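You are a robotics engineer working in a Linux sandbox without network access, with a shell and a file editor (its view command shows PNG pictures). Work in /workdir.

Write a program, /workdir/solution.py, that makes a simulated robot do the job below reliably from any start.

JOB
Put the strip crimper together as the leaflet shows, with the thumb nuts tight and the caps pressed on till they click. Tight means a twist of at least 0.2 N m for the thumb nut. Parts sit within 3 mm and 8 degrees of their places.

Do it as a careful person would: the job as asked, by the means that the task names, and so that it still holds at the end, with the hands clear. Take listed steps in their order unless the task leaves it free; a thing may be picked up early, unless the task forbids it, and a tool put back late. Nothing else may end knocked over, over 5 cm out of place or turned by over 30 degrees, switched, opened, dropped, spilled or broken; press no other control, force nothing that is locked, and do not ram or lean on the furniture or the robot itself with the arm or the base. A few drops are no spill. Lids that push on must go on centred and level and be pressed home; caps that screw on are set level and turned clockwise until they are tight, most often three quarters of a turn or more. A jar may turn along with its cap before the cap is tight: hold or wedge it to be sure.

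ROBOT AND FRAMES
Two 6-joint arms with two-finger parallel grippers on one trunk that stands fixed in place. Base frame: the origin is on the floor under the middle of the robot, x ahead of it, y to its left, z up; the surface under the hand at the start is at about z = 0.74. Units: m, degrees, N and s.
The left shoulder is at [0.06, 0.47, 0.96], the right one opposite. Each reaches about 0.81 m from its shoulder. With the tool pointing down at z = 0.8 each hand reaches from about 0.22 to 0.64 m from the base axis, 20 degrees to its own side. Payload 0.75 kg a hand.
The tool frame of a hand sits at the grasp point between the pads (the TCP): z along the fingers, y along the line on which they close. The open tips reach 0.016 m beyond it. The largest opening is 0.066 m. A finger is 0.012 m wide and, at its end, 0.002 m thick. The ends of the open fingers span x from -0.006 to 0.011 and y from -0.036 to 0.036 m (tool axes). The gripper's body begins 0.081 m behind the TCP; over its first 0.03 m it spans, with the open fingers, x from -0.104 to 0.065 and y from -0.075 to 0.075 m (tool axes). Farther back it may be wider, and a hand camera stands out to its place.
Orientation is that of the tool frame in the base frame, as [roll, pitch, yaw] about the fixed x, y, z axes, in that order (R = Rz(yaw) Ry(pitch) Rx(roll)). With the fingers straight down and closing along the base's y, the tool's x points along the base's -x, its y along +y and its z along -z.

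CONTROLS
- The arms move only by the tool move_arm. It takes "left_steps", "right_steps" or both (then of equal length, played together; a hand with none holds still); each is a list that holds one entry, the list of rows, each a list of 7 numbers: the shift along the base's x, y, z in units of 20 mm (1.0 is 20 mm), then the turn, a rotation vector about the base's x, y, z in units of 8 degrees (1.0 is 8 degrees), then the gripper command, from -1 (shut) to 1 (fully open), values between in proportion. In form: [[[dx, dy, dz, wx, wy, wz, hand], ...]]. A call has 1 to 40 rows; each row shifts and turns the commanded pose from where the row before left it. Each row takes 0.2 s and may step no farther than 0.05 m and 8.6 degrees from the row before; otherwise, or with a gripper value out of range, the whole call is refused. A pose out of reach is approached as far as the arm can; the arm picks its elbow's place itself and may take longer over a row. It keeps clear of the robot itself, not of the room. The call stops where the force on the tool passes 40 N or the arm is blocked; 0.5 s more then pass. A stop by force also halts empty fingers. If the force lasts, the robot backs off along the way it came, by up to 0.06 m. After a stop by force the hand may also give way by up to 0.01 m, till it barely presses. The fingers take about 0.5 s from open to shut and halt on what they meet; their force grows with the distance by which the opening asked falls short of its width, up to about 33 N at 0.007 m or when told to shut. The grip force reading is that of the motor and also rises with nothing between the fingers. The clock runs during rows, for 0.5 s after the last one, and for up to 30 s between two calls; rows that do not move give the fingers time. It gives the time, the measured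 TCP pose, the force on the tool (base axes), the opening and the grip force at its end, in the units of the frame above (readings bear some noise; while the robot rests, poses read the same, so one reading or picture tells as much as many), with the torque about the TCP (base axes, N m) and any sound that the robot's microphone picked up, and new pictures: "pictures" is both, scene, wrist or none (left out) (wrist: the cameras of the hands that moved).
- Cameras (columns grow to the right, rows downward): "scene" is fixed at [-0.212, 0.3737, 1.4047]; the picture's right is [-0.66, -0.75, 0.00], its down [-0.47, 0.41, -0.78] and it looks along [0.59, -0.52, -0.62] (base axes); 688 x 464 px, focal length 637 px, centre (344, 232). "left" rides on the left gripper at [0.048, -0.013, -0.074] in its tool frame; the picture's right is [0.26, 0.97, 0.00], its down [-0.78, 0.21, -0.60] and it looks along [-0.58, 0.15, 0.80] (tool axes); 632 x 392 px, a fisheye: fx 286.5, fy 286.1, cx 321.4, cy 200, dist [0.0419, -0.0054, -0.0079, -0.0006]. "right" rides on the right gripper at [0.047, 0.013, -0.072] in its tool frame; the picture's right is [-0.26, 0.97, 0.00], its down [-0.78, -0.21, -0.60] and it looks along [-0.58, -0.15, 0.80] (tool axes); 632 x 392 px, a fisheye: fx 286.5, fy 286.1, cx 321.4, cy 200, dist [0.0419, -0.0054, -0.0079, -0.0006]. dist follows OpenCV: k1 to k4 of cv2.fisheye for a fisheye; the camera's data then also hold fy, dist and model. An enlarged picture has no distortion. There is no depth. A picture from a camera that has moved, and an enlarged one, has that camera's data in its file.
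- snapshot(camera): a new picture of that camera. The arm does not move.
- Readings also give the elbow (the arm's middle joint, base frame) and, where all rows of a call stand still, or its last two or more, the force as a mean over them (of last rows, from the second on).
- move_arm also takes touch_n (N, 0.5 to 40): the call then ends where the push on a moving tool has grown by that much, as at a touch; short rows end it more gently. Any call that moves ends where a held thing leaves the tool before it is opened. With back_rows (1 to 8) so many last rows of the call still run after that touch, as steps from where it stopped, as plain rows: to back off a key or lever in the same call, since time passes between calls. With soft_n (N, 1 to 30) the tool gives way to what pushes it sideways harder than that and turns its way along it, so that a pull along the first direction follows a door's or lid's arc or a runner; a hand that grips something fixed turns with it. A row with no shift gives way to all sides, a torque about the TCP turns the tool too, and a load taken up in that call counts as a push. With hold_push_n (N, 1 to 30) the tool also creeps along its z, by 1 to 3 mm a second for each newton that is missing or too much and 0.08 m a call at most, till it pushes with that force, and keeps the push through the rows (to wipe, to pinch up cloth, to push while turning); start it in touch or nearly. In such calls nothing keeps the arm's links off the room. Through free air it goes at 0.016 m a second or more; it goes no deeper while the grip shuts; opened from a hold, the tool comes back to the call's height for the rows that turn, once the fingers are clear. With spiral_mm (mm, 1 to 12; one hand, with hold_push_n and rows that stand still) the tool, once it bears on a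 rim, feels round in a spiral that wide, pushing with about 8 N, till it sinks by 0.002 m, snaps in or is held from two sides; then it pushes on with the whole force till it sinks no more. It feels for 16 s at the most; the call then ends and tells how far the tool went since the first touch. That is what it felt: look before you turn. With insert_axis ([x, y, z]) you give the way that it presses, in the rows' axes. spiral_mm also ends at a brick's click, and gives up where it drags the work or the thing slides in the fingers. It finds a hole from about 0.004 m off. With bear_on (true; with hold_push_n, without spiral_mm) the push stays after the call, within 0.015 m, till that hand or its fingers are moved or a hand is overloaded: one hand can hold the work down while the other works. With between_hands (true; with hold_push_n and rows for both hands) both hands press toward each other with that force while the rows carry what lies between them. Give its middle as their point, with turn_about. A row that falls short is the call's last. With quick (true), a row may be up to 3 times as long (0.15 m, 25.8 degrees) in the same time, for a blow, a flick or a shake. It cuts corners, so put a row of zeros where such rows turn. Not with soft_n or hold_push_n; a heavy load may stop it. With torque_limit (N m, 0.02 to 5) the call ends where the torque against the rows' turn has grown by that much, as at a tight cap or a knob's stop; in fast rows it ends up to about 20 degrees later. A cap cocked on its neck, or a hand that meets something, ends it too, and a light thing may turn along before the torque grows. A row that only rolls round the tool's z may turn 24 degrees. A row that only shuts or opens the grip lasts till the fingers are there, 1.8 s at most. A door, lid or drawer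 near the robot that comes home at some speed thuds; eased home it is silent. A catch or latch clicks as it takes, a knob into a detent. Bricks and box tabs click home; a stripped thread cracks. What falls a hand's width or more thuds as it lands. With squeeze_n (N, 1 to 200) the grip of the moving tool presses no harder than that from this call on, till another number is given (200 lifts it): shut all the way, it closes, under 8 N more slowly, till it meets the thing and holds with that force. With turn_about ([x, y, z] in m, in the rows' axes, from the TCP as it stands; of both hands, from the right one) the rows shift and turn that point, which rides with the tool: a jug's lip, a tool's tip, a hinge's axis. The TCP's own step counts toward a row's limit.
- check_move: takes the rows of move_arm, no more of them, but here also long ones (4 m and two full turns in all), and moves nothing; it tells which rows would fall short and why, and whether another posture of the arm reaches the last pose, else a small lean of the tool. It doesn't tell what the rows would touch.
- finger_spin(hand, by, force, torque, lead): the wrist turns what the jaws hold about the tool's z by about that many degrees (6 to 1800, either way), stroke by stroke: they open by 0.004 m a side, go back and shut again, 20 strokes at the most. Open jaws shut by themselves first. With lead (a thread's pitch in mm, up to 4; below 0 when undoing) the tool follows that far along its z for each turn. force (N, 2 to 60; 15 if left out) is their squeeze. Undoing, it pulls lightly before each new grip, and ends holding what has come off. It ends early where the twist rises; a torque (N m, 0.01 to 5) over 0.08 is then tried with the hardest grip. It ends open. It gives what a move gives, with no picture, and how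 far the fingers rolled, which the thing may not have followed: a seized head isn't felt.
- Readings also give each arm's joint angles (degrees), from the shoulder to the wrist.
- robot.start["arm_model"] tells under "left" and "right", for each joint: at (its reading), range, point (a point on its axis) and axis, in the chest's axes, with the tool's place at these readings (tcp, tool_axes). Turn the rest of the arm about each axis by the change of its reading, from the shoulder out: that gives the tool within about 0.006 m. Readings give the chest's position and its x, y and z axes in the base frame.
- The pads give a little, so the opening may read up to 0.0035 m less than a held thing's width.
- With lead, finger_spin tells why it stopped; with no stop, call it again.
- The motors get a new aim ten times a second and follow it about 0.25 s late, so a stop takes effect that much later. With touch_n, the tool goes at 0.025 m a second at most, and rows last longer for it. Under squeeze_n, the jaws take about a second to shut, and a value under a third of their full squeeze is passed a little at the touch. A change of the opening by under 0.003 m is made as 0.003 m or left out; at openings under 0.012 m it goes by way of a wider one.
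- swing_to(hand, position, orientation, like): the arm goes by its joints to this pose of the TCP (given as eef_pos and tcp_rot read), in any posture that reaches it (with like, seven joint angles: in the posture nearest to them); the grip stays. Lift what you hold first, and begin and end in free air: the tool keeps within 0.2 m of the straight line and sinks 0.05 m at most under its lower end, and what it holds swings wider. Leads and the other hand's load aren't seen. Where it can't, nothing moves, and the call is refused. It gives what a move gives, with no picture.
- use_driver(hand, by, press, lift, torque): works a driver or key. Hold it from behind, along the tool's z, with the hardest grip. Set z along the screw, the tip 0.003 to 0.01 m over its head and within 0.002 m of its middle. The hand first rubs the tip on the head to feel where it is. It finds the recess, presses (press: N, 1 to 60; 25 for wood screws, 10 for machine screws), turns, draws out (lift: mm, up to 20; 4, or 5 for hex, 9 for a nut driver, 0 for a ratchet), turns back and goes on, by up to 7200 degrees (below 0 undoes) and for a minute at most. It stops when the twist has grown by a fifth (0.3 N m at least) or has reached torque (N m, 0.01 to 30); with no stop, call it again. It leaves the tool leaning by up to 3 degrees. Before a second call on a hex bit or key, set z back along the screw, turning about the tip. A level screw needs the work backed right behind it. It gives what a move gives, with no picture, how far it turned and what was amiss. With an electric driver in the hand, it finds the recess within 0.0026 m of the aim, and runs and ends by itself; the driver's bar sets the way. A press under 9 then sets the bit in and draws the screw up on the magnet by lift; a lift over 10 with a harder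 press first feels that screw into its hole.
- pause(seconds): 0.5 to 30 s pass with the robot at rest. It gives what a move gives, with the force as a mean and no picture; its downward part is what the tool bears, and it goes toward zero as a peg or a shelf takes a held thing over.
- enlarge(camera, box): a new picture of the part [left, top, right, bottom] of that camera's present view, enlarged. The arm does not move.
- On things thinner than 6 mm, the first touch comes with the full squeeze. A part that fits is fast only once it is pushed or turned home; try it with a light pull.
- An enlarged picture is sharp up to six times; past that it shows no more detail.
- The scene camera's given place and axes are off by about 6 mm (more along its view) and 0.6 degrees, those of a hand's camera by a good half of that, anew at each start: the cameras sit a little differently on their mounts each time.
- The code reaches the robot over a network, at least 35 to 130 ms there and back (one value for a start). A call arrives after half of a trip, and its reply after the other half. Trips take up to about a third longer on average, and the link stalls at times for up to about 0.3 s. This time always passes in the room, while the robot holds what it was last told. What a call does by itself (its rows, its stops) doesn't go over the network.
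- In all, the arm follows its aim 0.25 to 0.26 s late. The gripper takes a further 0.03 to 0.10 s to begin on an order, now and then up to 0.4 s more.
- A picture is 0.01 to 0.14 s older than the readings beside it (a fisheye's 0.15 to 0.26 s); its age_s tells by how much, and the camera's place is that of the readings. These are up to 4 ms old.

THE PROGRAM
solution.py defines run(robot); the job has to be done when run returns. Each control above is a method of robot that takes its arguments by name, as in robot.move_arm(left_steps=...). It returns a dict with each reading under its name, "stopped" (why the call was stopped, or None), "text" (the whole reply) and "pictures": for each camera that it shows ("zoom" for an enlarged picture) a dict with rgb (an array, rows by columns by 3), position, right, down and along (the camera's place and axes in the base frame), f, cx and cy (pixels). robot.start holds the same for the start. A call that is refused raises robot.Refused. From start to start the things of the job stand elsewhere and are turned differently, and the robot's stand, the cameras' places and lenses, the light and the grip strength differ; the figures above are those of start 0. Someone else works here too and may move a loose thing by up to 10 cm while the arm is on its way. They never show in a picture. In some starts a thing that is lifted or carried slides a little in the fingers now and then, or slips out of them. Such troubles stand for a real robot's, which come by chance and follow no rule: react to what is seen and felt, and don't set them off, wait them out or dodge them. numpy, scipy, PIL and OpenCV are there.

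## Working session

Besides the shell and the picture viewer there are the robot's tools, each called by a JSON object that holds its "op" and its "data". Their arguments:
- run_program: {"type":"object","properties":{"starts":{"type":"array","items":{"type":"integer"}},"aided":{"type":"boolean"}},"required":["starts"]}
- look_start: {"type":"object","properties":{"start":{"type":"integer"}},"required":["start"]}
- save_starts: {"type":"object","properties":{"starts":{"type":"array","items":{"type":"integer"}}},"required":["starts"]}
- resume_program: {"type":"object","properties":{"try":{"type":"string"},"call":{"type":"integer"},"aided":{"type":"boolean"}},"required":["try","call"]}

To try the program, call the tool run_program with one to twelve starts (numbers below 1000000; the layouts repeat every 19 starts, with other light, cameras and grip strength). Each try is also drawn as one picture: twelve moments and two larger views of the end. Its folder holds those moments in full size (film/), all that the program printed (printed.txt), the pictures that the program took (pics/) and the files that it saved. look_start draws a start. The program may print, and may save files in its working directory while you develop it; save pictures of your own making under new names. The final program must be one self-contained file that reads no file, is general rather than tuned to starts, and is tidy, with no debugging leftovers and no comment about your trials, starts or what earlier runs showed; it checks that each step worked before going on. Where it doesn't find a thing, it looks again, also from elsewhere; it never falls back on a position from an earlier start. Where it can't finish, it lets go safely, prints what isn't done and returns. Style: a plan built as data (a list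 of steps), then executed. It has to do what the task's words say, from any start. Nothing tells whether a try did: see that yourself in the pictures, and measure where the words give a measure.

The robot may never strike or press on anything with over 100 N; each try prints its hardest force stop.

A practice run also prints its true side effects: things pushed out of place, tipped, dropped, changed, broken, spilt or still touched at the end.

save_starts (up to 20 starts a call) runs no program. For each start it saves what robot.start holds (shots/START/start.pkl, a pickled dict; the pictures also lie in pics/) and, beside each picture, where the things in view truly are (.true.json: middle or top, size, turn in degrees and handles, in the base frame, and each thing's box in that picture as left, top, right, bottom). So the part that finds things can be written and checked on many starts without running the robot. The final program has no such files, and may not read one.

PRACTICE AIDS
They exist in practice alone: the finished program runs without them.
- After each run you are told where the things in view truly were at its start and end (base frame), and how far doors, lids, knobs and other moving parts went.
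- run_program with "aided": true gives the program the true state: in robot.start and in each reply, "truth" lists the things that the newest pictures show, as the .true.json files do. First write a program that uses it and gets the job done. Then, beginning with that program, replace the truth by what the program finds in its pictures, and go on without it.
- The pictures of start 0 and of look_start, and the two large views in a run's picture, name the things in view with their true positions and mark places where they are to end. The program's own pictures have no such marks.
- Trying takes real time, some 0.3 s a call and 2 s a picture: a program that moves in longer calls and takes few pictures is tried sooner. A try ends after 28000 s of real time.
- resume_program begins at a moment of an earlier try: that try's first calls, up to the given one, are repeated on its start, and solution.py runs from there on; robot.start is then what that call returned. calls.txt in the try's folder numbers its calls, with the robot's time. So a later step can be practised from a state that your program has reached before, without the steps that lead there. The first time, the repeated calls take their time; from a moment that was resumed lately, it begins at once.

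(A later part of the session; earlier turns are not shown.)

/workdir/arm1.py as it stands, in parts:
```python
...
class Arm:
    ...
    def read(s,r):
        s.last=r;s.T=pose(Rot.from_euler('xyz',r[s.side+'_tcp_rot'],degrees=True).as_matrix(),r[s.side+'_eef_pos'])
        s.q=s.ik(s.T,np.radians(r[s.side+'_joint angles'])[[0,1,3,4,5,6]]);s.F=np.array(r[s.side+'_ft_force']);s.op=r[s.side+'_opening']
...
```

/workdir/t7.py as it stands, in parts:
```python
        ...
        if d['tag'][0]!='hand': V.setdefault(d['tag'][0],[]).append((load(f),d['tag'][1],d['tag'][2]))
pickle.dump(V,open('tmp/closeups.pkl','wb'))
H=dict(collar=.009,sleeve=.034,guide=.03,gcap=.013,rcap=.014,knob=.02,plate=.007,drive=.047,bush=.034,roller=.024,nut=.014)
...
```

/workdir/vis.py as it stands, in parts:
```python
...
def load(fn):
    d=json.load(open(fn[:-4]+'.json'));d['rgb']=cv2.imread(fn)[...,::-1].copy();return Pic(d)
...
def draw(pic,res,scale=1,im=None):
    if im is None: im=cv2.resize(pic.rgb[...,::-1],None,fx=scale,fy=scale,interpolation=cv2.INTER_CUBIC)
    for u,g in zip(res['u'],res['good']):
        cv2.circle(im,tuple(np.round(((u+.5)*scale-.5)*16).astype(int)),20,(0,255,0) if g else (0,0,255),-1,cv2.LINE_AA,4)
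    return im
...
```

View /workdir/tmp/m.png

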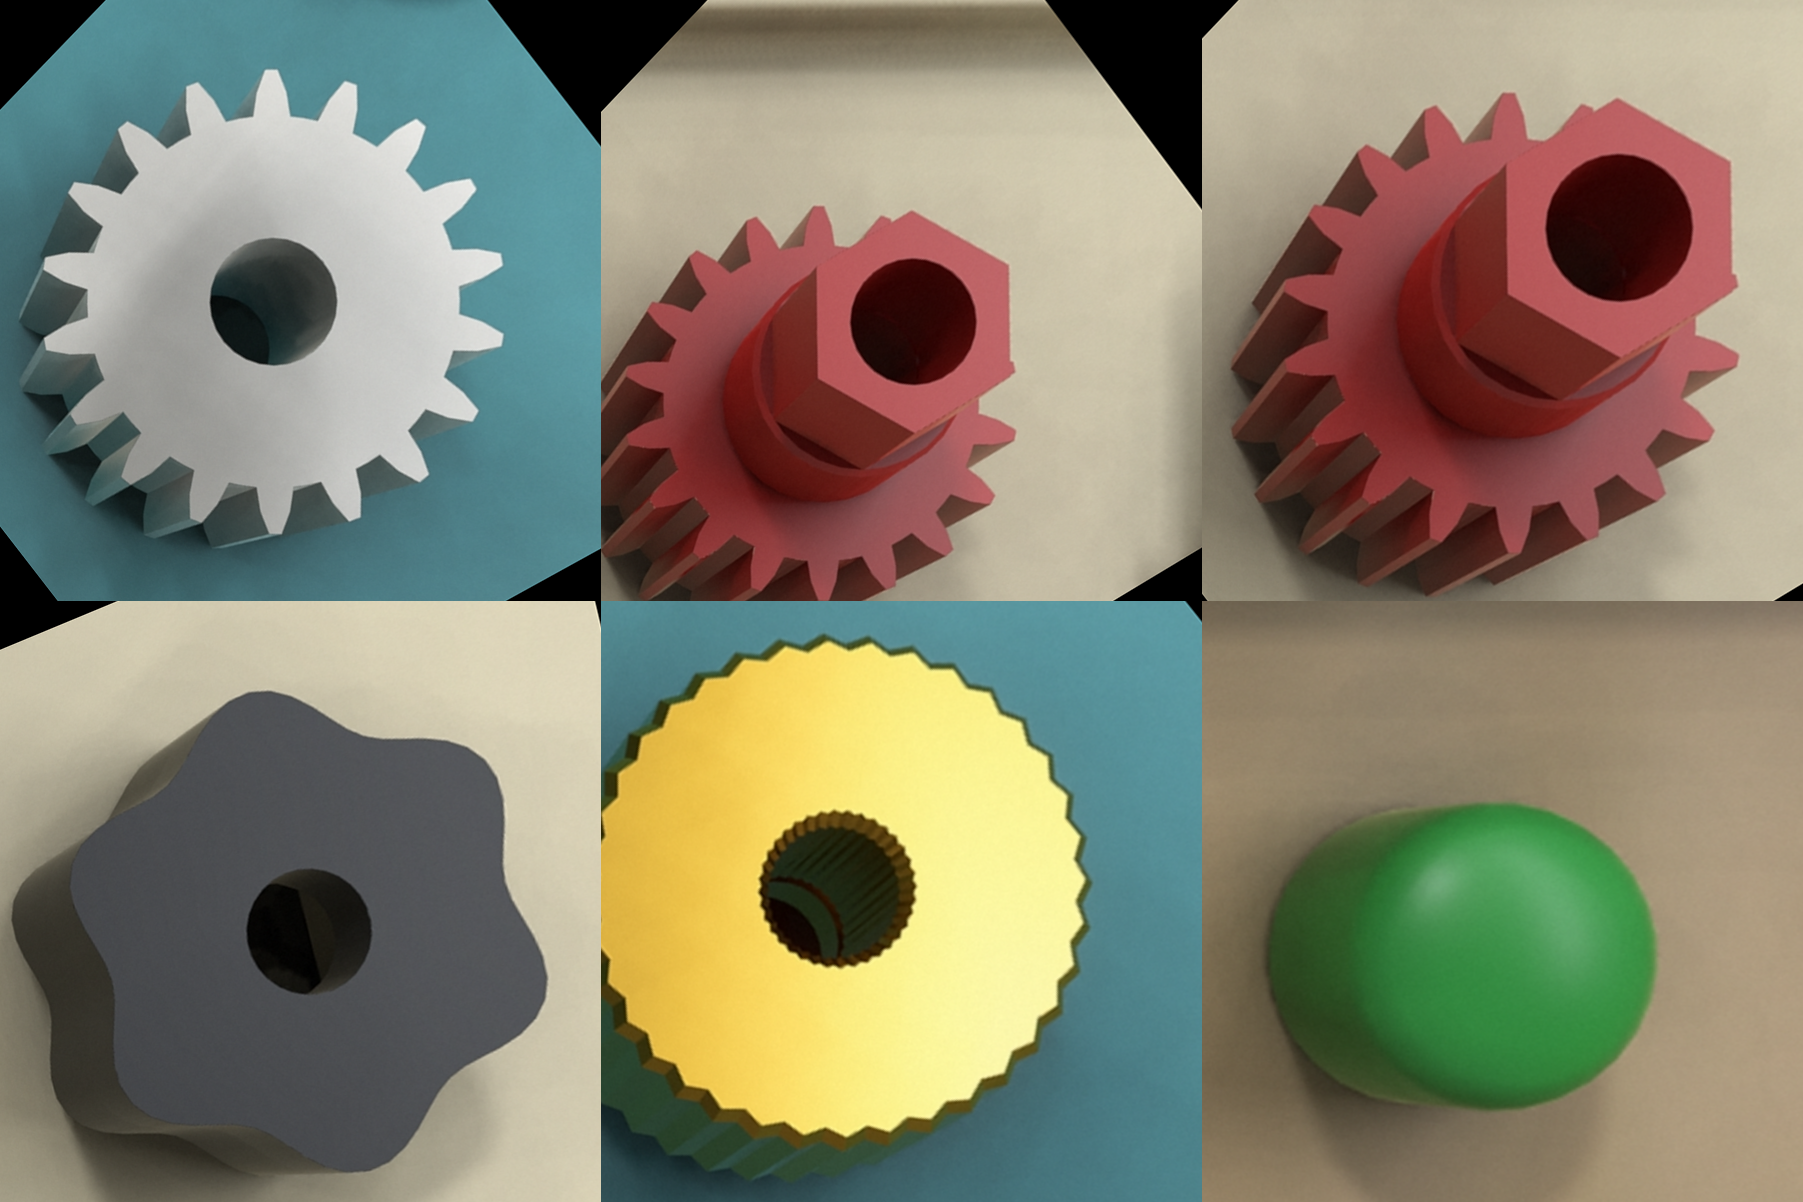

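```bash
mkdir -p /workdir/src && cd /workdir && cat > src/1_head.py <<'E'
"""Assembles the strip crimper.

The hand cameras do all the measuring: edge models of the fingers, the base and the parts are fitted to their
pictures.  The right hand assembles; what lies out of its reach is first set down where it can take it.
"""
from collections import namedtuple
from dataclasses import dataclass

import cv2
import numpy as np
from scipy.optimize import least_squares
from scipy.spatial.transform import Rotation

MM, DEG = 1e-3, np.pi / 180
EX, EY, EZ = np.eye(3)


class Trouble(Exception):
    """A step did not work."""


# ---------------------------------------------------------------------------------------------------- poses

def rot(vector):
    return cv2.Rodrigues(np.asarray(vector, float))[0]


def rotvec(R):
    return Rotation.from_matrix(R).as_rotvec()


def pose(R=np.eye(3), p=(0, 0, 0)):
    T = np.eye(4)
    T[:3, :3], T[:3, 3] = R, p
    return T


def shift(p):
    return pose(p=p)


def turn(vector, about=(0, 0, 0)):
    R = rot(vector)
    return pose(R, about - R @ about)


def twist(x):
    """The pose for six numbers: a rotation vector and a shift."""
    return pose(rot(x[:3]), x[3:])


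def untwist(T):
    return np.r_[rotvec(T[:3, :3]), T[:3, 3]]


def inv(T):
    return pose(T[:3, :3].T, -T[:3, :3].T @ T[:3, 3])


def apply(T, points):
    return np.asarray(points) @ T[:3, :3].T + T[:3, 3]


def norm(v):
    return np.linalg.norm(v, axis=-1)


def unit(v):
    return v / (norm(v)[..., None] + 1e-15)


def radial(angle):
    return np.stack([np.cos(angle), np.sin(angle), np.zeros_like(angle)], -1)


def wrap(angle, period=2 * np.pi):
    return (angle + period / 2) % period - period / 2


def heading(T):
    return np.arctan2(T[1, 0], T[0, 0])


def upright(p, yaw=0.):
    return pose(rot(EZ * yaw), p)


def downward(yaw, lean=0.):
    """A hand pointing down, its camera looking toward `yaw`, its fingertips leaning that way by `lean`."""
    return rot(EZ * yaw) @ rot(-EY * lean) @ np.diag([-1., 1, -1])


E
cat > src/2_vision.py <<'E'
# ------------------------------------------------------------------------------------------ fitting edges

class Picture:
    """A fisheye or an enlarged picture of a hand camera."""

    def __init__(self, data):
        self.rgb = np.asarray(data['rgb'])
        self.size = np.array(self.rgb.shape[1::-1])
        self.focal = np.array([data['f'], data.get('fy', data['f'])])
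        self.centre = np.array([data['cx'], data['cy']]) - .5
        self.dist = data.get('dist')
        self.smooth = cv2.GaussianBlur(self.rgb.astype(np.float32), (0, 0), .8)

    def pixel(self, X):
        """Where points, given in the camera's axes, appear."""
        if self.dist is None:
            return X[..., :2] / np.maximum(X[..., 2:], MM) * self.focal + self.centre
        r = norm(X[..., :2]) + 1e-12
        angle = np.arctan2(r, X[..., 2])
        bent = angle * np.polyval([*self.dist[::-1], 1], angle ** 2)
        return X[..., :2] * (bent / r)[..., None] * self.focal + self.centre

    def shows(self, u, margin=3):
        inside = ((u > margin) & (u < self.size - 1 - margin)).all(-1)
        return inside if self.dist is None else inside & (norm(u - self.centre) < self.focal[0])

    def sample(self, u):
        flat = u.reshape(len(u), -1, 2).astype(np.float32)
        values = cv2.remap(self.smooth, flat[..., 0], flat[..., 1], cv2.INTER_LINEAR, borderMode=cv2.BORDER_REPLICATE)
        return values.reshape(u.shape[:-1] + (3,))


# Edges are arrays [point, (place, direction, outward, cue), 3].  The cue weighs the steps in log red, green and
# blue from outside to inside; a cue of zeros takes any contrast.
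ANY, DARKER, BLUER = (0, 0, 0), (-.3, -.3, -.3), (0, -1, 1)


def edges(place, direction, outward, cue=ANY):
    return np.stack(np.broadcast_arrays(place, unit(np.asarray(direction, float)), outward, cue), 1).astype(float)


def line(a, b, count, outward, cue=ANY):
    a, b = np.asarray(a, float), np.asarray(b, float)
    return edges(a + (b - a) * ((np.arange(count) + .5) / count)[:, None], b - a, outward, cue)


def circle(r, z, count=40, at=(0, 0)):
    e = radial((np.arange(count) + .5) * 2 * np.pi / count)
    return edges(r * e + [*at, z], np.cross(EZ, e), e)


def polygon(corners, z, per_side=1):
    """Edges along a closed outline that runs counter-clockwise."""
    a = np.c_[corners[:, :2], np.full(len(corners), z)]
    side = np.roll(a, -1, 0) - a
    return np.concatenate([edges(a + side * (k + .5) / per_side, side, np.cross(unit(side), EZ))
                           for k in range(per_side)])


def flanks(r, z0, z1, eye, count=10, at=(0, 0)):
    """The two outlines of an upright cylinder as seen from `eye`."""
    d = eye[:2] - at
    if norm(d) < 1.3 * r:
        return np.zeros((0, 4, 3))
    sides = radial(np.arctan2(d[1], d[0]) + np.arccos(r / norm(d)) * np.array([1, -1]))
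    return np.concatenate([line(r * e + [*at, z0], r * e + [*at, z1], count, e) for e in sides])


def behind_cylinders(X, eye, cylinders):
    """Which points are hidden by upright cylinders, given as (x, y, radius, bottom, top)."""
    d = eye - X
    hidden = np.zeros(len(X), bool)
    for x, y, r, z0, z1 in cylinders:
        o = X[:, :2] - [x, y]
        t0, t1 = np.sort([(z0 - X[:, 2]) / d[:, 2], (z1 - X[:, 2]) / d[:, 2]], 0).clip(0, 1)
        t = np.clip(-(o * d[:, :2]).sum(1) / (norm(d[:, :2]) ** 2 + 1e-12), t0, t1)
        hidden |= (t1 > t0) & (norm(o + t[:, None] * d[:, :2]) < r)
    return hidden


def behind_planes(X, eye, planes):
    """Which points are hidden by a convex body, given as rows (n, c) of n.x < c."""
    planes = np.asarray(planes)
    rate = (eye - X) @ planes[:, :3].T + 1e-12
    t = (planes[:, 3] - X @ planes[:, :3].T) / rate
    return np.where(rate < 0, t, 0).max(1).clip(0) < np.where(rate > 0, t, 1).min(1).clip(None, 1)


def project(picture, T, e):
    """Edges in the picture: their points in the camera's axes, their pixels and their outward normals."""
    X = apply(T, e[:, 0])
    u = picture.pixel(X)
    along, out = (picture.pixel(X + 1e-5 * e[:, k] @ T[:3, :3].T) - u for k in (1, 2))
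    n = unit(along[:, ::-1] * [1, -1])
    return X, u, n * np.where((out * n).sum(1) < 0, -1, 1)[:, None]


def steps_across(picture, u, n, cue, reach):
    """The contrast steps within `reach` pixels along each normal: their offsets and strengths."""
    s = np.arange(-reach - 1, reach + 1.01, .5)
    beside = (n[:, ::-1] * [1, -1])[:, None] * np.array([-1.5, 0, 1.5])[:, None]
    v = picture.sample((u[:, None] + beside)[:, :, None] + n[:, None, None] * s[:, None]).mean(1)
    step = (v[:, :-2] - v[:, 2:]) / (v.mean((1, 2), keepdims=True) + 30)
    cued = (np.log((v[:, :-2] + 20) / (v[:, 2:] + 20)) * cue[:, None]).sum(2).clip(0)
    g = np.where(cue.any(1)[:, None], cued, np.sqrt((step ** 2).mean(2)))
    a, b, c = g[:, :-2], g[:, 1:-1], g[:, 2:]
    peak = (b >= a) & (b > c) & (b > .012)
    return np.where(peak, s[2:-2] + .25 * (a - c) / np.minimum(a - 2 * b + c, -1e-9), 1e3), np.where(peak, b, 0)


def in_sight(picture, T, model, covered):
    e = model(inv(T)[:3, 3])
    X = apply(T, e[:, 0])
    return e[picture.shows(picture.pixel(X)) & (X[:, 2] > .02) & ~covered(X)]


def best_pose(picture, poses, model, covered, reach):
    """Of some poses in the camera's axes, the one whose edges meet the most contrast."""
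    def score(T):
        e = in_sight(picture, T, model, covered)
        if len(e) < 8:
            return 0
        offset, strength = steps_across(picture, *project(picture, T, e)[1:], e[:, 3], reach)
        return (np.sqrt(strength.clip(0, .08)) * np.exp(-(offset / reach) ** 2)).max(1).mean()
    return max(poses, key=score)


Fit = namedtuple('Fit', 'T match count info')


def fit_edges(picture, T, model, covered, spread, reaches, prior=None, pivot=(0, 0, 0)):
    """Refines the pose `T` of a model in the camera's axes.

    `spread` is how far, in the model's axes and about `pivot`, the pose may be expected to lie from `prior`.
    Gives the pose, the share of edge points that were found, their number and the information on the pose.
    """
    prior, pivot = T if prior is None else prior, np.asarray(pivot, float)
    stiffness = np.diag(1 / np.asarray(spread) ** 2)
    for reach in reaches:
        e = in_sight(picture, T, model, covered)
        if len(e) < 8:
            return Fit(T, 0., 0, stiffness)
        X, u, n = project(picture, T, e)
        offset, strength = steps_across(picture, u, n, e[:, 3], reach)
        trust = np.sqrt(strength.clip(0, .08) / .08 * strength / (strength.max(1, keepdims=True) + 1e-9))
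        slide = np.stack([((picture.pixel(X + 1e-5 * T[:3, k]) - u) * n).sum(1) / 1e-5 for k in range(3)], 1)
        J = np.c_[np.cross(e[:, 0] - pivot, slide), slide]
        strain = untwist(shift(-pivot) @ inv(prior) @ T @ shift(pivot))
        x, rows = np.zeros(6), np.arange(len(e))
        for scale in np.geomspace(.7 * reach, max(.2 * reach, .6), 6):
            weight = trust / (1 + ((offset - (J @ x)[:, None]) / scale) ** 2) ** 2
            best = weight.argmax(1)
            weighted = J.T * weight[rows, best] / (2 * scale) ** 2
            info = weighted @ J + stiffness
            x = np.linalg.solve(info, weighted @ offset[rows, best] - stiffness @ strain)
        T = T @ shift(pivot) @ twist(x) @ shift(-pivot)
    return Fit(T, float((abs(offset[rows, best] - J @ x) < 1).mean()), len(e), info)


E
cat > t8.py <<'E'
exec(open('src/1_head.py').read()+open('src/2_vision.py').read())
import pickle,vis
np.set_printoptions(precision=2,suppress=True,linewidth=170)
V=pickle.load(open('tmp/closeups.pkl','rb'))
def conv(p): return Picture(dict(rgb=p.rgb,f=p.f,cx=p.c[0]+.5,cy=p.c[1]+.5))
def star(P):
    a=np.arctan2(P[:,1],P[:,0]);o=np.argsort(a);P=P[o];a=a[o]
    D=np.concatenate([P+(np.roll(P,-1,0)-P)*k/12 for k in range(12)]);return np.arctan2(D[:,1],D[:,0]),norm(D[:,:2])
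def hid(X,eye,solids):
    Q=X[:,None]+unit(eye-X)[:,None]*np.geomspace(.4*MM,.07,45)[:,None];r=norm(Q[...,:2]);a=np.arctan2(Q[...,1],Q[...,0]);h=np.zeros(len(X),bool)
    for R,z0,z1,hole in solids:
        R=R if np.isscalar(R) else np.interp(a,*star(R),period=2*np.pi)
        h|=((r<R-.05*MM)&(r>hole+.05*MM)&(Q[...,2]>z0)&(Q[...,2]<z1-.03*MM)).any(1)
    return h
def teeth(root,mid,tip,w0,w1,w2):
    t=np.array([[root,-w0],[mid,-w1],[tip,-w2],[tip,w2],[mid,w1],[root,w0]]);return np.concatenate([np.c_[t,np.zeros(6)]@rot(EZ*k*np.pi/9).T for k in range(18)])
def tube(R,h):
    def f(P,eye):
        c,ch,b,ci,cih,cb=P*MM
        return np.concatenate([circle(R-c,h),circle(R,h-ch),circle(R,cb),circle(b+ci,h,24),circle(b,h-cih,24),flanks(R,cb,h-ch,eye)]),[(R,cb,h-ch,b+ci),(R-c,0,h,b+ci)]
    return f
def roller(P,eye):
    o=teeth(*P[:6]*MM);return np.concatenate([polygon(o,.024),polygon(o,0),circle(P[6]*MM,.024)]),[(o,0,.024,P[6]*MM)]
def drive(P,eye):
    o=teeth(*RP[:6]*MM);b,hx,hr,hz,hc,top=P*MM;H=hx*radial(np.arange(6)*np.pi/3)
    return np.concatenate([polygon(o,.024),polygon(o,0),circle(b,top),polygon(H,top,6),circle(hr,.024),circle(hr,hz-hc),circle(hr-hc,hz),flanks(hr,.024,hz-hc,eye,4)]+[line(c+EZ*hz,c+EZ*top,4,unit(c)) for c in H]),[(o,0,.024,b),(hr,.024,hz-hc,b),(H,hz,top,b)]
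def knob(P,eye):
    a=np.arange(48)*np.pi/24;o=radial(a)*(P[0]+P[1]*np.cos(6*a)+P[2]*np.cos(12*a))[:,None]*MM
    return np.concatenate([polygon(o,.02,2),polygon(o,0,2),circle(P[3]*MM,.02)]),[(o,0,.02,P[3]*MM)]
def nut(P,eye):
    a=np.arange(72)*np.pi/36;k=np.where(np.arange(72)%2,P[0],1)[:,None];c,ch,b=P[1:4]*MM;o=radial(a)*k
    return np.concatenate([polygon(o*(.013-c),.014),polygon(o*.013,.014-ch),polygon(o*.013,ch),circle(b,.014,24)]),[(o*.013,ch,.014-ch,b)]
def cap(R,h):
    def f(P,eye):
        rho,rz,cb,RR,hh=P*MM;e=radial((np.arange(48)+.5)*np.pi/24);c=e*(RR-rho)+EZ*(hh-rz);v=unit(eye-c)
        N=unit(e*v[:,2:]-EZ*(v*e).sum(1)[:,None]);ne=(N*e).sum(1)[:,None]*rho;nz=N[:,2:]*rz;X=c+(e*ne*rho+EZ*nz*rz)/np.hypot(ne,nz)
        return np.concatenate([edges(X,np.cross(N,v),N),circle(RR,cb),flanks(RR,cb,hh-rz,eye,6)]),[(RR,cb,hh-rz,0)]
    return f
def plate(P,eye):
    L,W,rc,b,B,xa,xm=P*MM;a=np.linspace(0,np.pi/2,5);o=np.concatenate([radial(a+k*np.pi/2)*rc+[sx*(L-rc),sy*(W-rc),0] for k,(sx,sy) in enumerate([(1,1),(-1,1),(-1,-1),(1,-1)])])
    return np.concatenate([polygon(o,.007,6),polygon(o,0,6),circle(B,.007,at=(xm,0))]+[circle(b,.007,16,(x,0)) for x in(-xa,-xm,xa)]),[(o,0,.007,0)]
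J=dict(collar=(tube(.013,.009),[.5,.5,6.4,.5,.5,.5],.009,0),sleeve=(tube(.008,.034),[.6,.6,3.4,.5,.5,.5],.034,0),guide=(tube(.011,.03),[.6,.6,3.4,.5,.5,.5],.03,0),bush=(tube(.006,.034),[.6,.6,3.4,.5,.5,.5],.034,0),
 roller=(roller,[18.5,21,23.1,1.75,1.45,.7,6.35],.024,-90),drive=(drive,[6.35,11,11.2,33,.5,47],.047,-90),knob=(knob,[22.5,2.5,0,6.3],.02,-17),nut=(nut,[.96,.6,.6,3.9],.014,-63),gcap=(cap(.008,.013),[3,3,.3,8,13],.013,0),rcap=(cap(.011,.014),[3,3,.3,11,14],.014,0),plate=(plate,[95,20,10,3.5,11.5,78,21.8],.007,-90))
import sys;ims=[];RP=np.array(J['roller'][1])
none=lambda X:np.zeros(len(X),bool)
for name,(f,P,h,yaw) in J.items():
    P=P0=np.array(P,float);vs=[(conv(p),C,c) for p,C,c in V[name]];Ts=[];Tn=[]
    def model(eye):
        e,s=f(P,eye);return e[~hid(e[:,0],eye,s)]
    for p,C,c in vs:
        T=inv(C)@upright(c-EZ*h/2,yaw*DEG);Tn.append(T);g=np.arange(-3,3.1,.5)*MM if name!='rcap' else np.arange(-12,12.1,1)*MM
        T=best_pose(p,[T@shift([x,y,0]) for x in g for y in g],lambda eye,e=model(inv(T)[:3,3]):e,none,6)
        Ts.append(fit_edges(p,T,model,none,[.005,.005,.03,.003,.003,.001],(10,6)).T)
    for reach in(7,5,3,2,2):
        M=[]
        for (p,C,c),T in zip(vs,Ts):
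            eye=inv(T)[:3,3];e,s=f(P,eye);X,u,n=project(p,T,e);o,st=steps_across(p,u,n,e[:,3],reach);k=(np.sqrt(st)*np.exp(-(o/reach)**2*2)).argmax(1);j=np.arange(len(u))
            vis_=~hid(e[:,0],eye,s)&p.shows(u);M.append((u+n*o[j,k][:,None],n,vis_&(st[j,k]>0),eye,vis_))
        def res(x):
            out=[(x[:len(P)]-P0)/(1 if name!='nut' else [.05,1,1,1])]
            for i,((p,C,c),T,(pts,n,ok,eye,_)) in enumerate(zip(vs,Ts,M)):
                y=x[len(P)+6*i:len(P)+6*i+6];T2=T@twist(y*[DEG,DEG,DEG,MM,MM,MM]);out.append(((p.pixel(apply(T2,f(x[:len(P)],eye)[0][:,0]))-pts)*n).sum(1)[ok])
                d=untwist(inv(Tn[i])@T2);out.append(np.r_[d[:2]/DEG/.1,y[2]*.2,d[5]/MM*.5])
            return np.concatenate(out)
        r=least_squares(res,np.r_[P,np.zeros(12)],loss='soft_l1',f_scale=reach/6,max_nfev=12);P=r.x[:len(P)];Ts=[T@twist(r.x[len(P)+6*i:len(P)+6*i+6]*[DEG,DEG,DEG,MM,MM,MM]) for i,T in enumerate(Ts)]
    if name=='roller':RP=P
    print(name,P,'res',np.median(abs(r.fun)).round(2),[untwist(inv(a)@b)/[DEG,DEG,DEG,MM,MM,MM] for a,b in zip(Tn,Ts)])
    (p,C,c),T,(pts,n,ok,eye,vv)=vs[1],Ts[1],M[1];u=p.pixel(apply(T,f(P,eye)[0][:,0]));ims.append(cv2.resize(vis.draw(p,dict(u=u[vv],good=(ok&(abs(((u-pts)*n).sum(1))<1))[vv])),(480,480),interpolation=cv2.INTER_AREA))
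ims.append(ims[0]*0);cv2.imwrite('tmp/m.png',np.vstack([np.hstack(ims[i:i+4]) for i in(0,4,8)]))
E
time python3 t8.py
```

```text
collar [0.6  0.63 6.37 0.6  0.63 0.36] res 0.26 [array([ 0.01,  0.17, -0.1 ,  1.26, -2.1 , -0.81]), array([-0.02,  0.02, -0.01,  1.57, -2.37, -0.98])]
sleeve [0.6  0.64 3.35 0.62 0.62 0.16] res 0.14 [array([ 0.18,  0.04,  0.03,  2.19, -2.51, -1.16]), array([ 0.13,  0.28, -0.03,  1.66, -2.74, -1.09])]
guide [0.59 0.75 3.34 0.61 0.71 0.03] res 0.3 [array([ 0.18,  0.18,  0.11,  1.97, -3.19, -1.99]), array([ 0.23,  0.1 ,  0.62,  1.91, -3.26, -1.75])]
bush [0.61 0.61 3.34 0.61 0.65 0.16] res 0.13 [array([ 0.  ,  0.09, -2.98, -1.27,  2.57, -1.53]), array([ 0.29, -0.05, -0.06, -0.9 ,  0.42,  1.14])]
roller [18.53 20.98 23.15  1.85  1.46  0.61  6.33] res 0.06 [array([-0.01, -0.09,  0.49,  0.27, -2.84,  0.48]), array([ 0.07, -0.02,  0.72,  0.35, -1.69,  0.47])]
drive [ 6.32 11.18 11.73 34.9   0.61 46.96] res 0.13 [array([-0.37,  0.09,  0.42,  0.73, -0.01, -1.84]), array([-0.3 ,  0.02,  0.74,  1.89,  1.19, -0.47])]
knob [22.69  2.26 -0.01  6.3 ] res 0.19 [array([ 0.04,  0.31,  0.86,  1.56, -0.44, -1.78]), array([-0.11,  0.32,  1.27,  2.01, -2.36, -1.03])]
nut [0.97 0.6  0.64 3.89] res 0.1 [array([ 0.02,  0.02, -4.78, -2.03, -2.46, -0.25]), array([ 0.  , -0.08, -4.28, -1.55, -1.7 ,  0.62])]
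gcap [ 2.87  3.63  0.54  7.89 12.76] res 0.45 [array([-0.  , -0.  ,  2.39,  2.17, -1.97,  0.85]), array([-0.02,  0.  ,  4.68,  1.81, -2.78, -0.9 ])]
rcap [ 0.23  3.53  0.47 10.6  13.8 ] res 0.36 [array([-0.01,  0.02,  0.42,  2.27,  5.81,  0.57]), array([-0.  , -0.  ,  2.93, -1.07,  3.89, -0.73])]
plate [94.68 19.95 11.91  3.41 12.39 77.7  21.73] res 0.12 [array([ 0.01,  0.09,  0.57,  1.66,  1.9 , -0.51]), array([ 0.  ,  0.05,  1.08,  2.4 ,  0.99, -0.3 ])]
real	0m10.524s
user	0m11.563s
sys	0m0.232s
```

View /workdir/tmp/m.png

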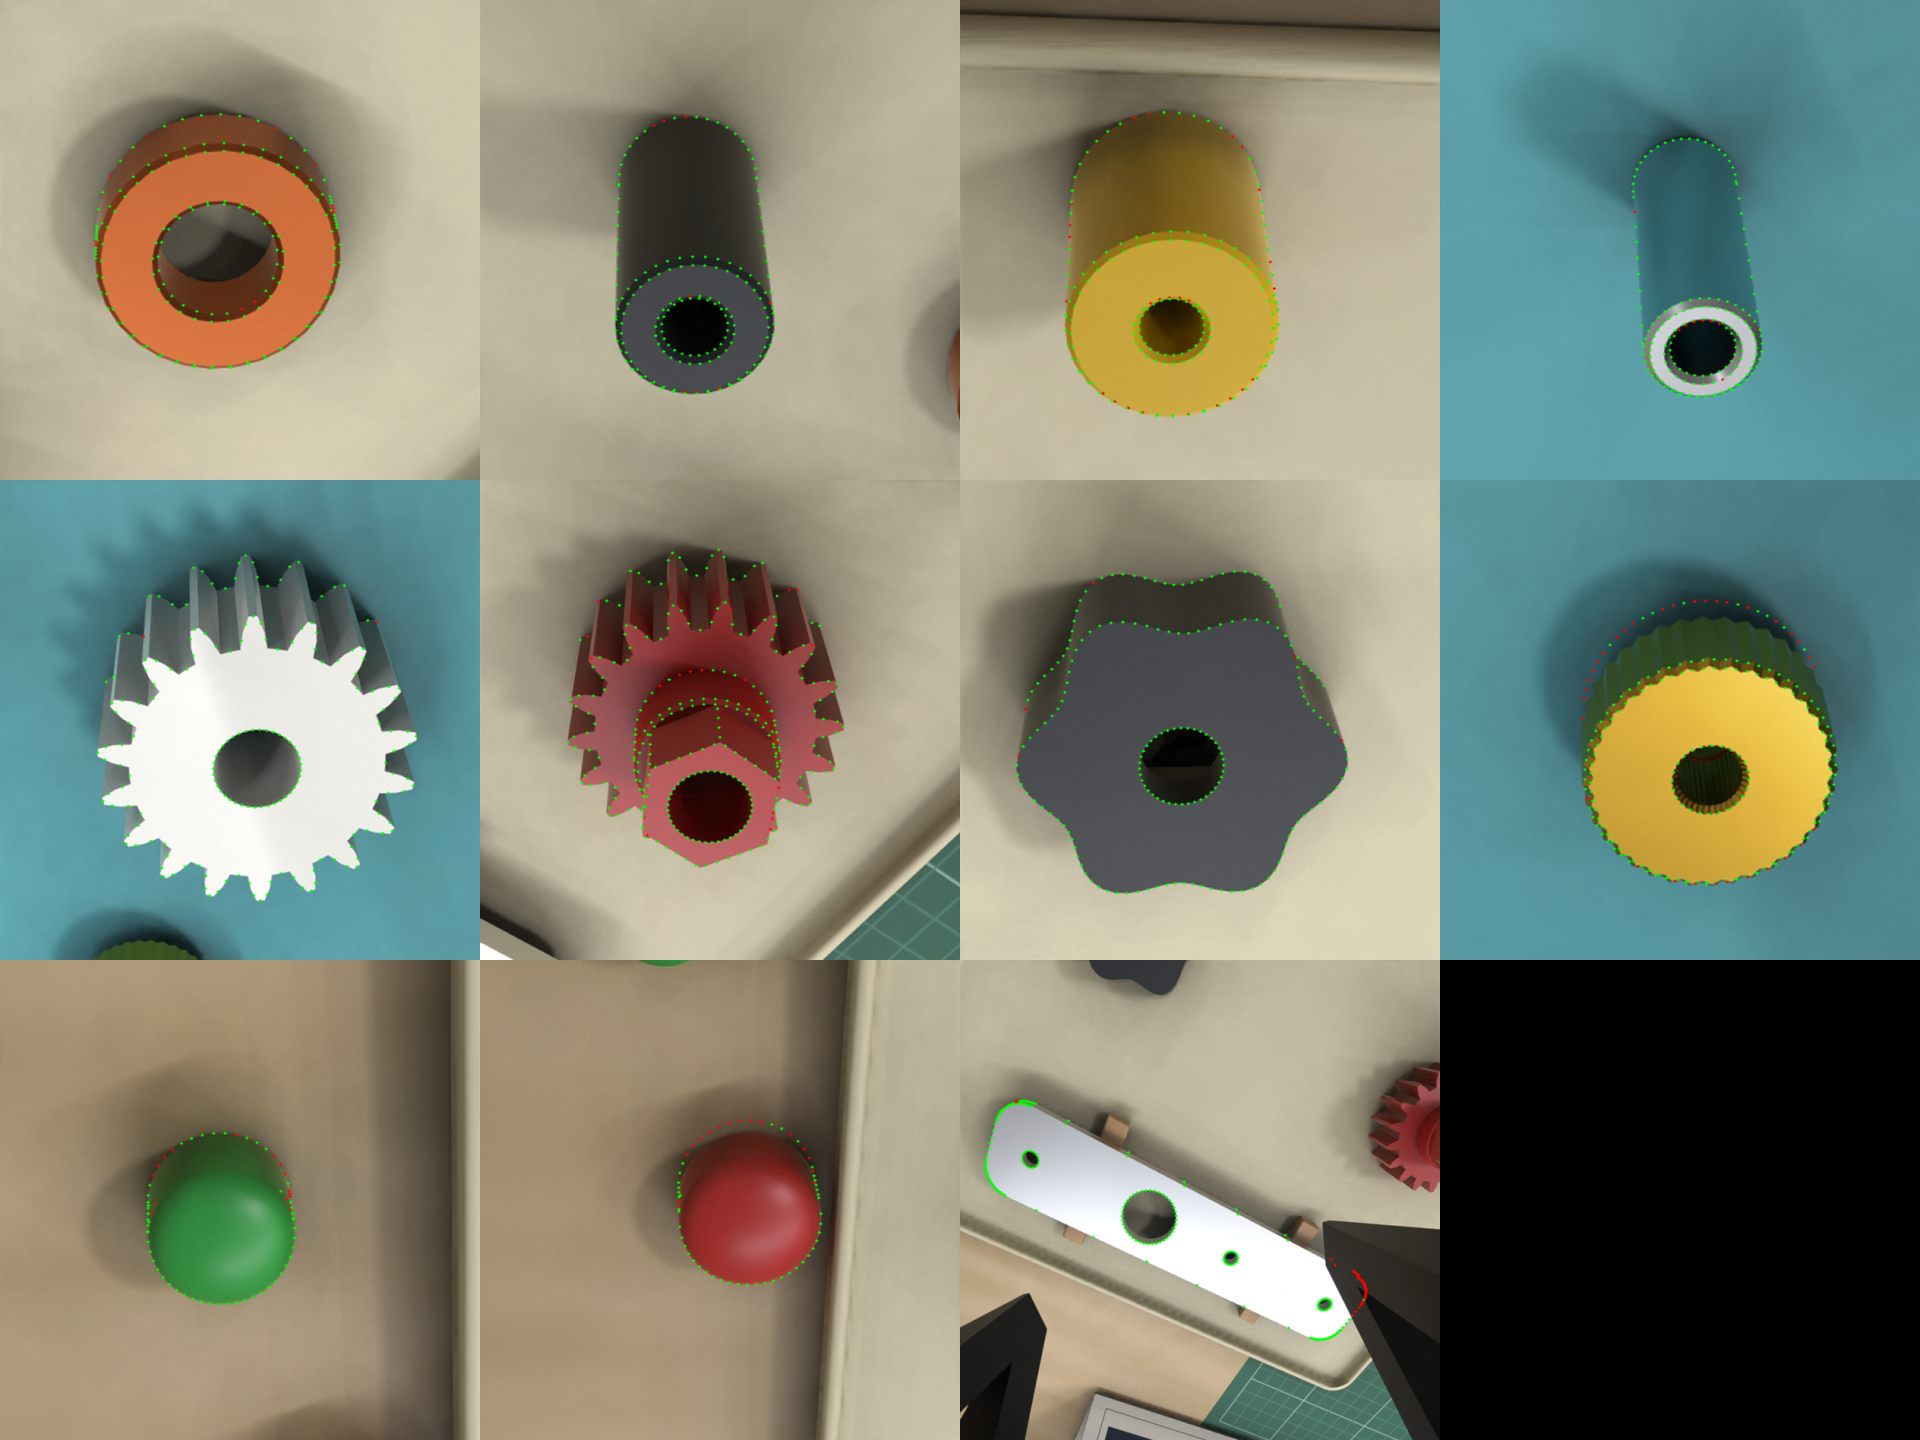

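```bash
cd /workdir && python3 - <<'E'
s=open('t8.py').read()
s=s.replace("polygon(o*.013,ch),circle(b,.014,24)]),[(o*.013,ch,.014-ch,b)]","polygon(o*.013,P[4]*MM),circle(b,.014,24)]),[(o*.013,P[4]*MM,.014-ch,b)]").replace("[.96,.6,.6,3.9],.014,-63","[.97,.6,.6,3.9,4.3],.014,-68").replace("[.05,1,1,1]","[.05,1,1,1,1]")
s=s.replace("import sys;","J={k:J[k] for k in('roller','nut','gcap')}|{f'rcap{r}_{h}':(cap(r,h),[3,3,.3,r,h],h*MM,0) for r,h in[(10,11),(10,12),(11,11),(11,12),(11,13),(10.5,11)]};import sys;")
s=s.replace("in V[name]]","in V[name[:4] if name[:4]=='rcap' else name]]").replace("if name!='rcap'","if name[:4]!='rcap'").replace("upright(c-EZ*h/2,yaw*DEG)","upright(c-EZ*h/2 if name[:4]!='rcap' else [c[0],c[1],.7388],yaw*DEG)")
s=s.replace("ims.append(ims[0]*0);cv2.imwrite('tmp/m.png',np.vstack([np.hstack(ims[i:i+4]) for i in(0,4,8)]))","cv2.imwrite('tmp/m.png',np.vstack([np.hstack(ims[i:i+4]) for i in(1,5)]))")
open('t9.py','w').write(s)
E
python3 t9.py; python3 - <<'E'
import json,glob
for f in glob.glob('/workdir/shots/*/pics/*.true.json'):
    d=json.load(open(f));d=d['things'] if isinstance(d,dict) else d
    for t in d:
        if 'cap' in t['name'] and 'guide' not in t['name']: print(f[15:20],t)
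E
```

```text
roller [18.53 20.98 23.15  1.85  1.46  0.61  6.33] res 0.06 [array([-0.01, -0.09,  0.49,  0.27, -2.84,  0.48]), array([ 0.07, -0.02,  0.72,  0.35, -1.69,  0.47])]
nut [0.97 0.6  0.64 3.89 4.53] res 0.09 [array([-0.  ,  0.01,  0.18, -1.84, -2.54, -0.48]), array([ 0.04, -0.05,  0.7 , -1.57, -1.78,  0.32])]
gcap [ 2.87  3.63  0.54  7.89 12.76] res 0.45 [array([-0.  , -0.  ,  2.39,  2.17, -1.97,  0.85]), array([-0.02,  0.  ,  4.68,  1.81, -2.78, -0.9 ])]
rcap10_11 [ 3.3   2.78  1.11 10.13  9.74] res 0.6 [array([ 0.  ,  0.01,  2.31,  4.15,  2.96, -0.68]), array([ 0.  , -0.  , -3.06,  2.52,  4.96,  0.54])]
rcap10_12 [ 3.21  2.89  0.66 10.07 11.6 ] res 0.46 [array([ 0.01,  0.01, -7.36,  4.7 ,  4.91, -0.02]), array([ 0.01, -0.  , -2.58,  1.85,  4.84, -0.02])]
rcap11_11 [ 2.52  3.48  0.13 10.94 11.18] res 0.23 [array([ 0.01, -0.01, -0.5 ,  3.79,  4.42,  0.1 ]), array([-0.01, -0.  ,  0.13,  1.51,  4.24, -0.07])]
rcap11_12 [ 2.91  3.83  0.5  10.93 11.78] res 0.22 [array([ 0.01, -0.01, -1.2 ,  3.73,  4.49,  0.09]), array([-0.  , -0.  ,  1.06,  1.37,  4.22, -0.13])]
rcap11_13 [ 1.91  3.19 -0.03 10.78 13.35] res 0.32 [array([ 0.  , -0.01, -1.32,  3.26,  4.94,  0.01]), array([-0.  ,  0.  , -0.01,  0.17,  4.06,  0.02])]
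rcap10.5_11 [ 3.08  0.81  0.71 10.72 10.54] res 0.3 [array([ 0.03,  0.01,  0.19,  4.12,  4.1 , -1.69]), array([ 0.01,  0.  , 10.51,  0.49,  4.08,  1.14])]
```

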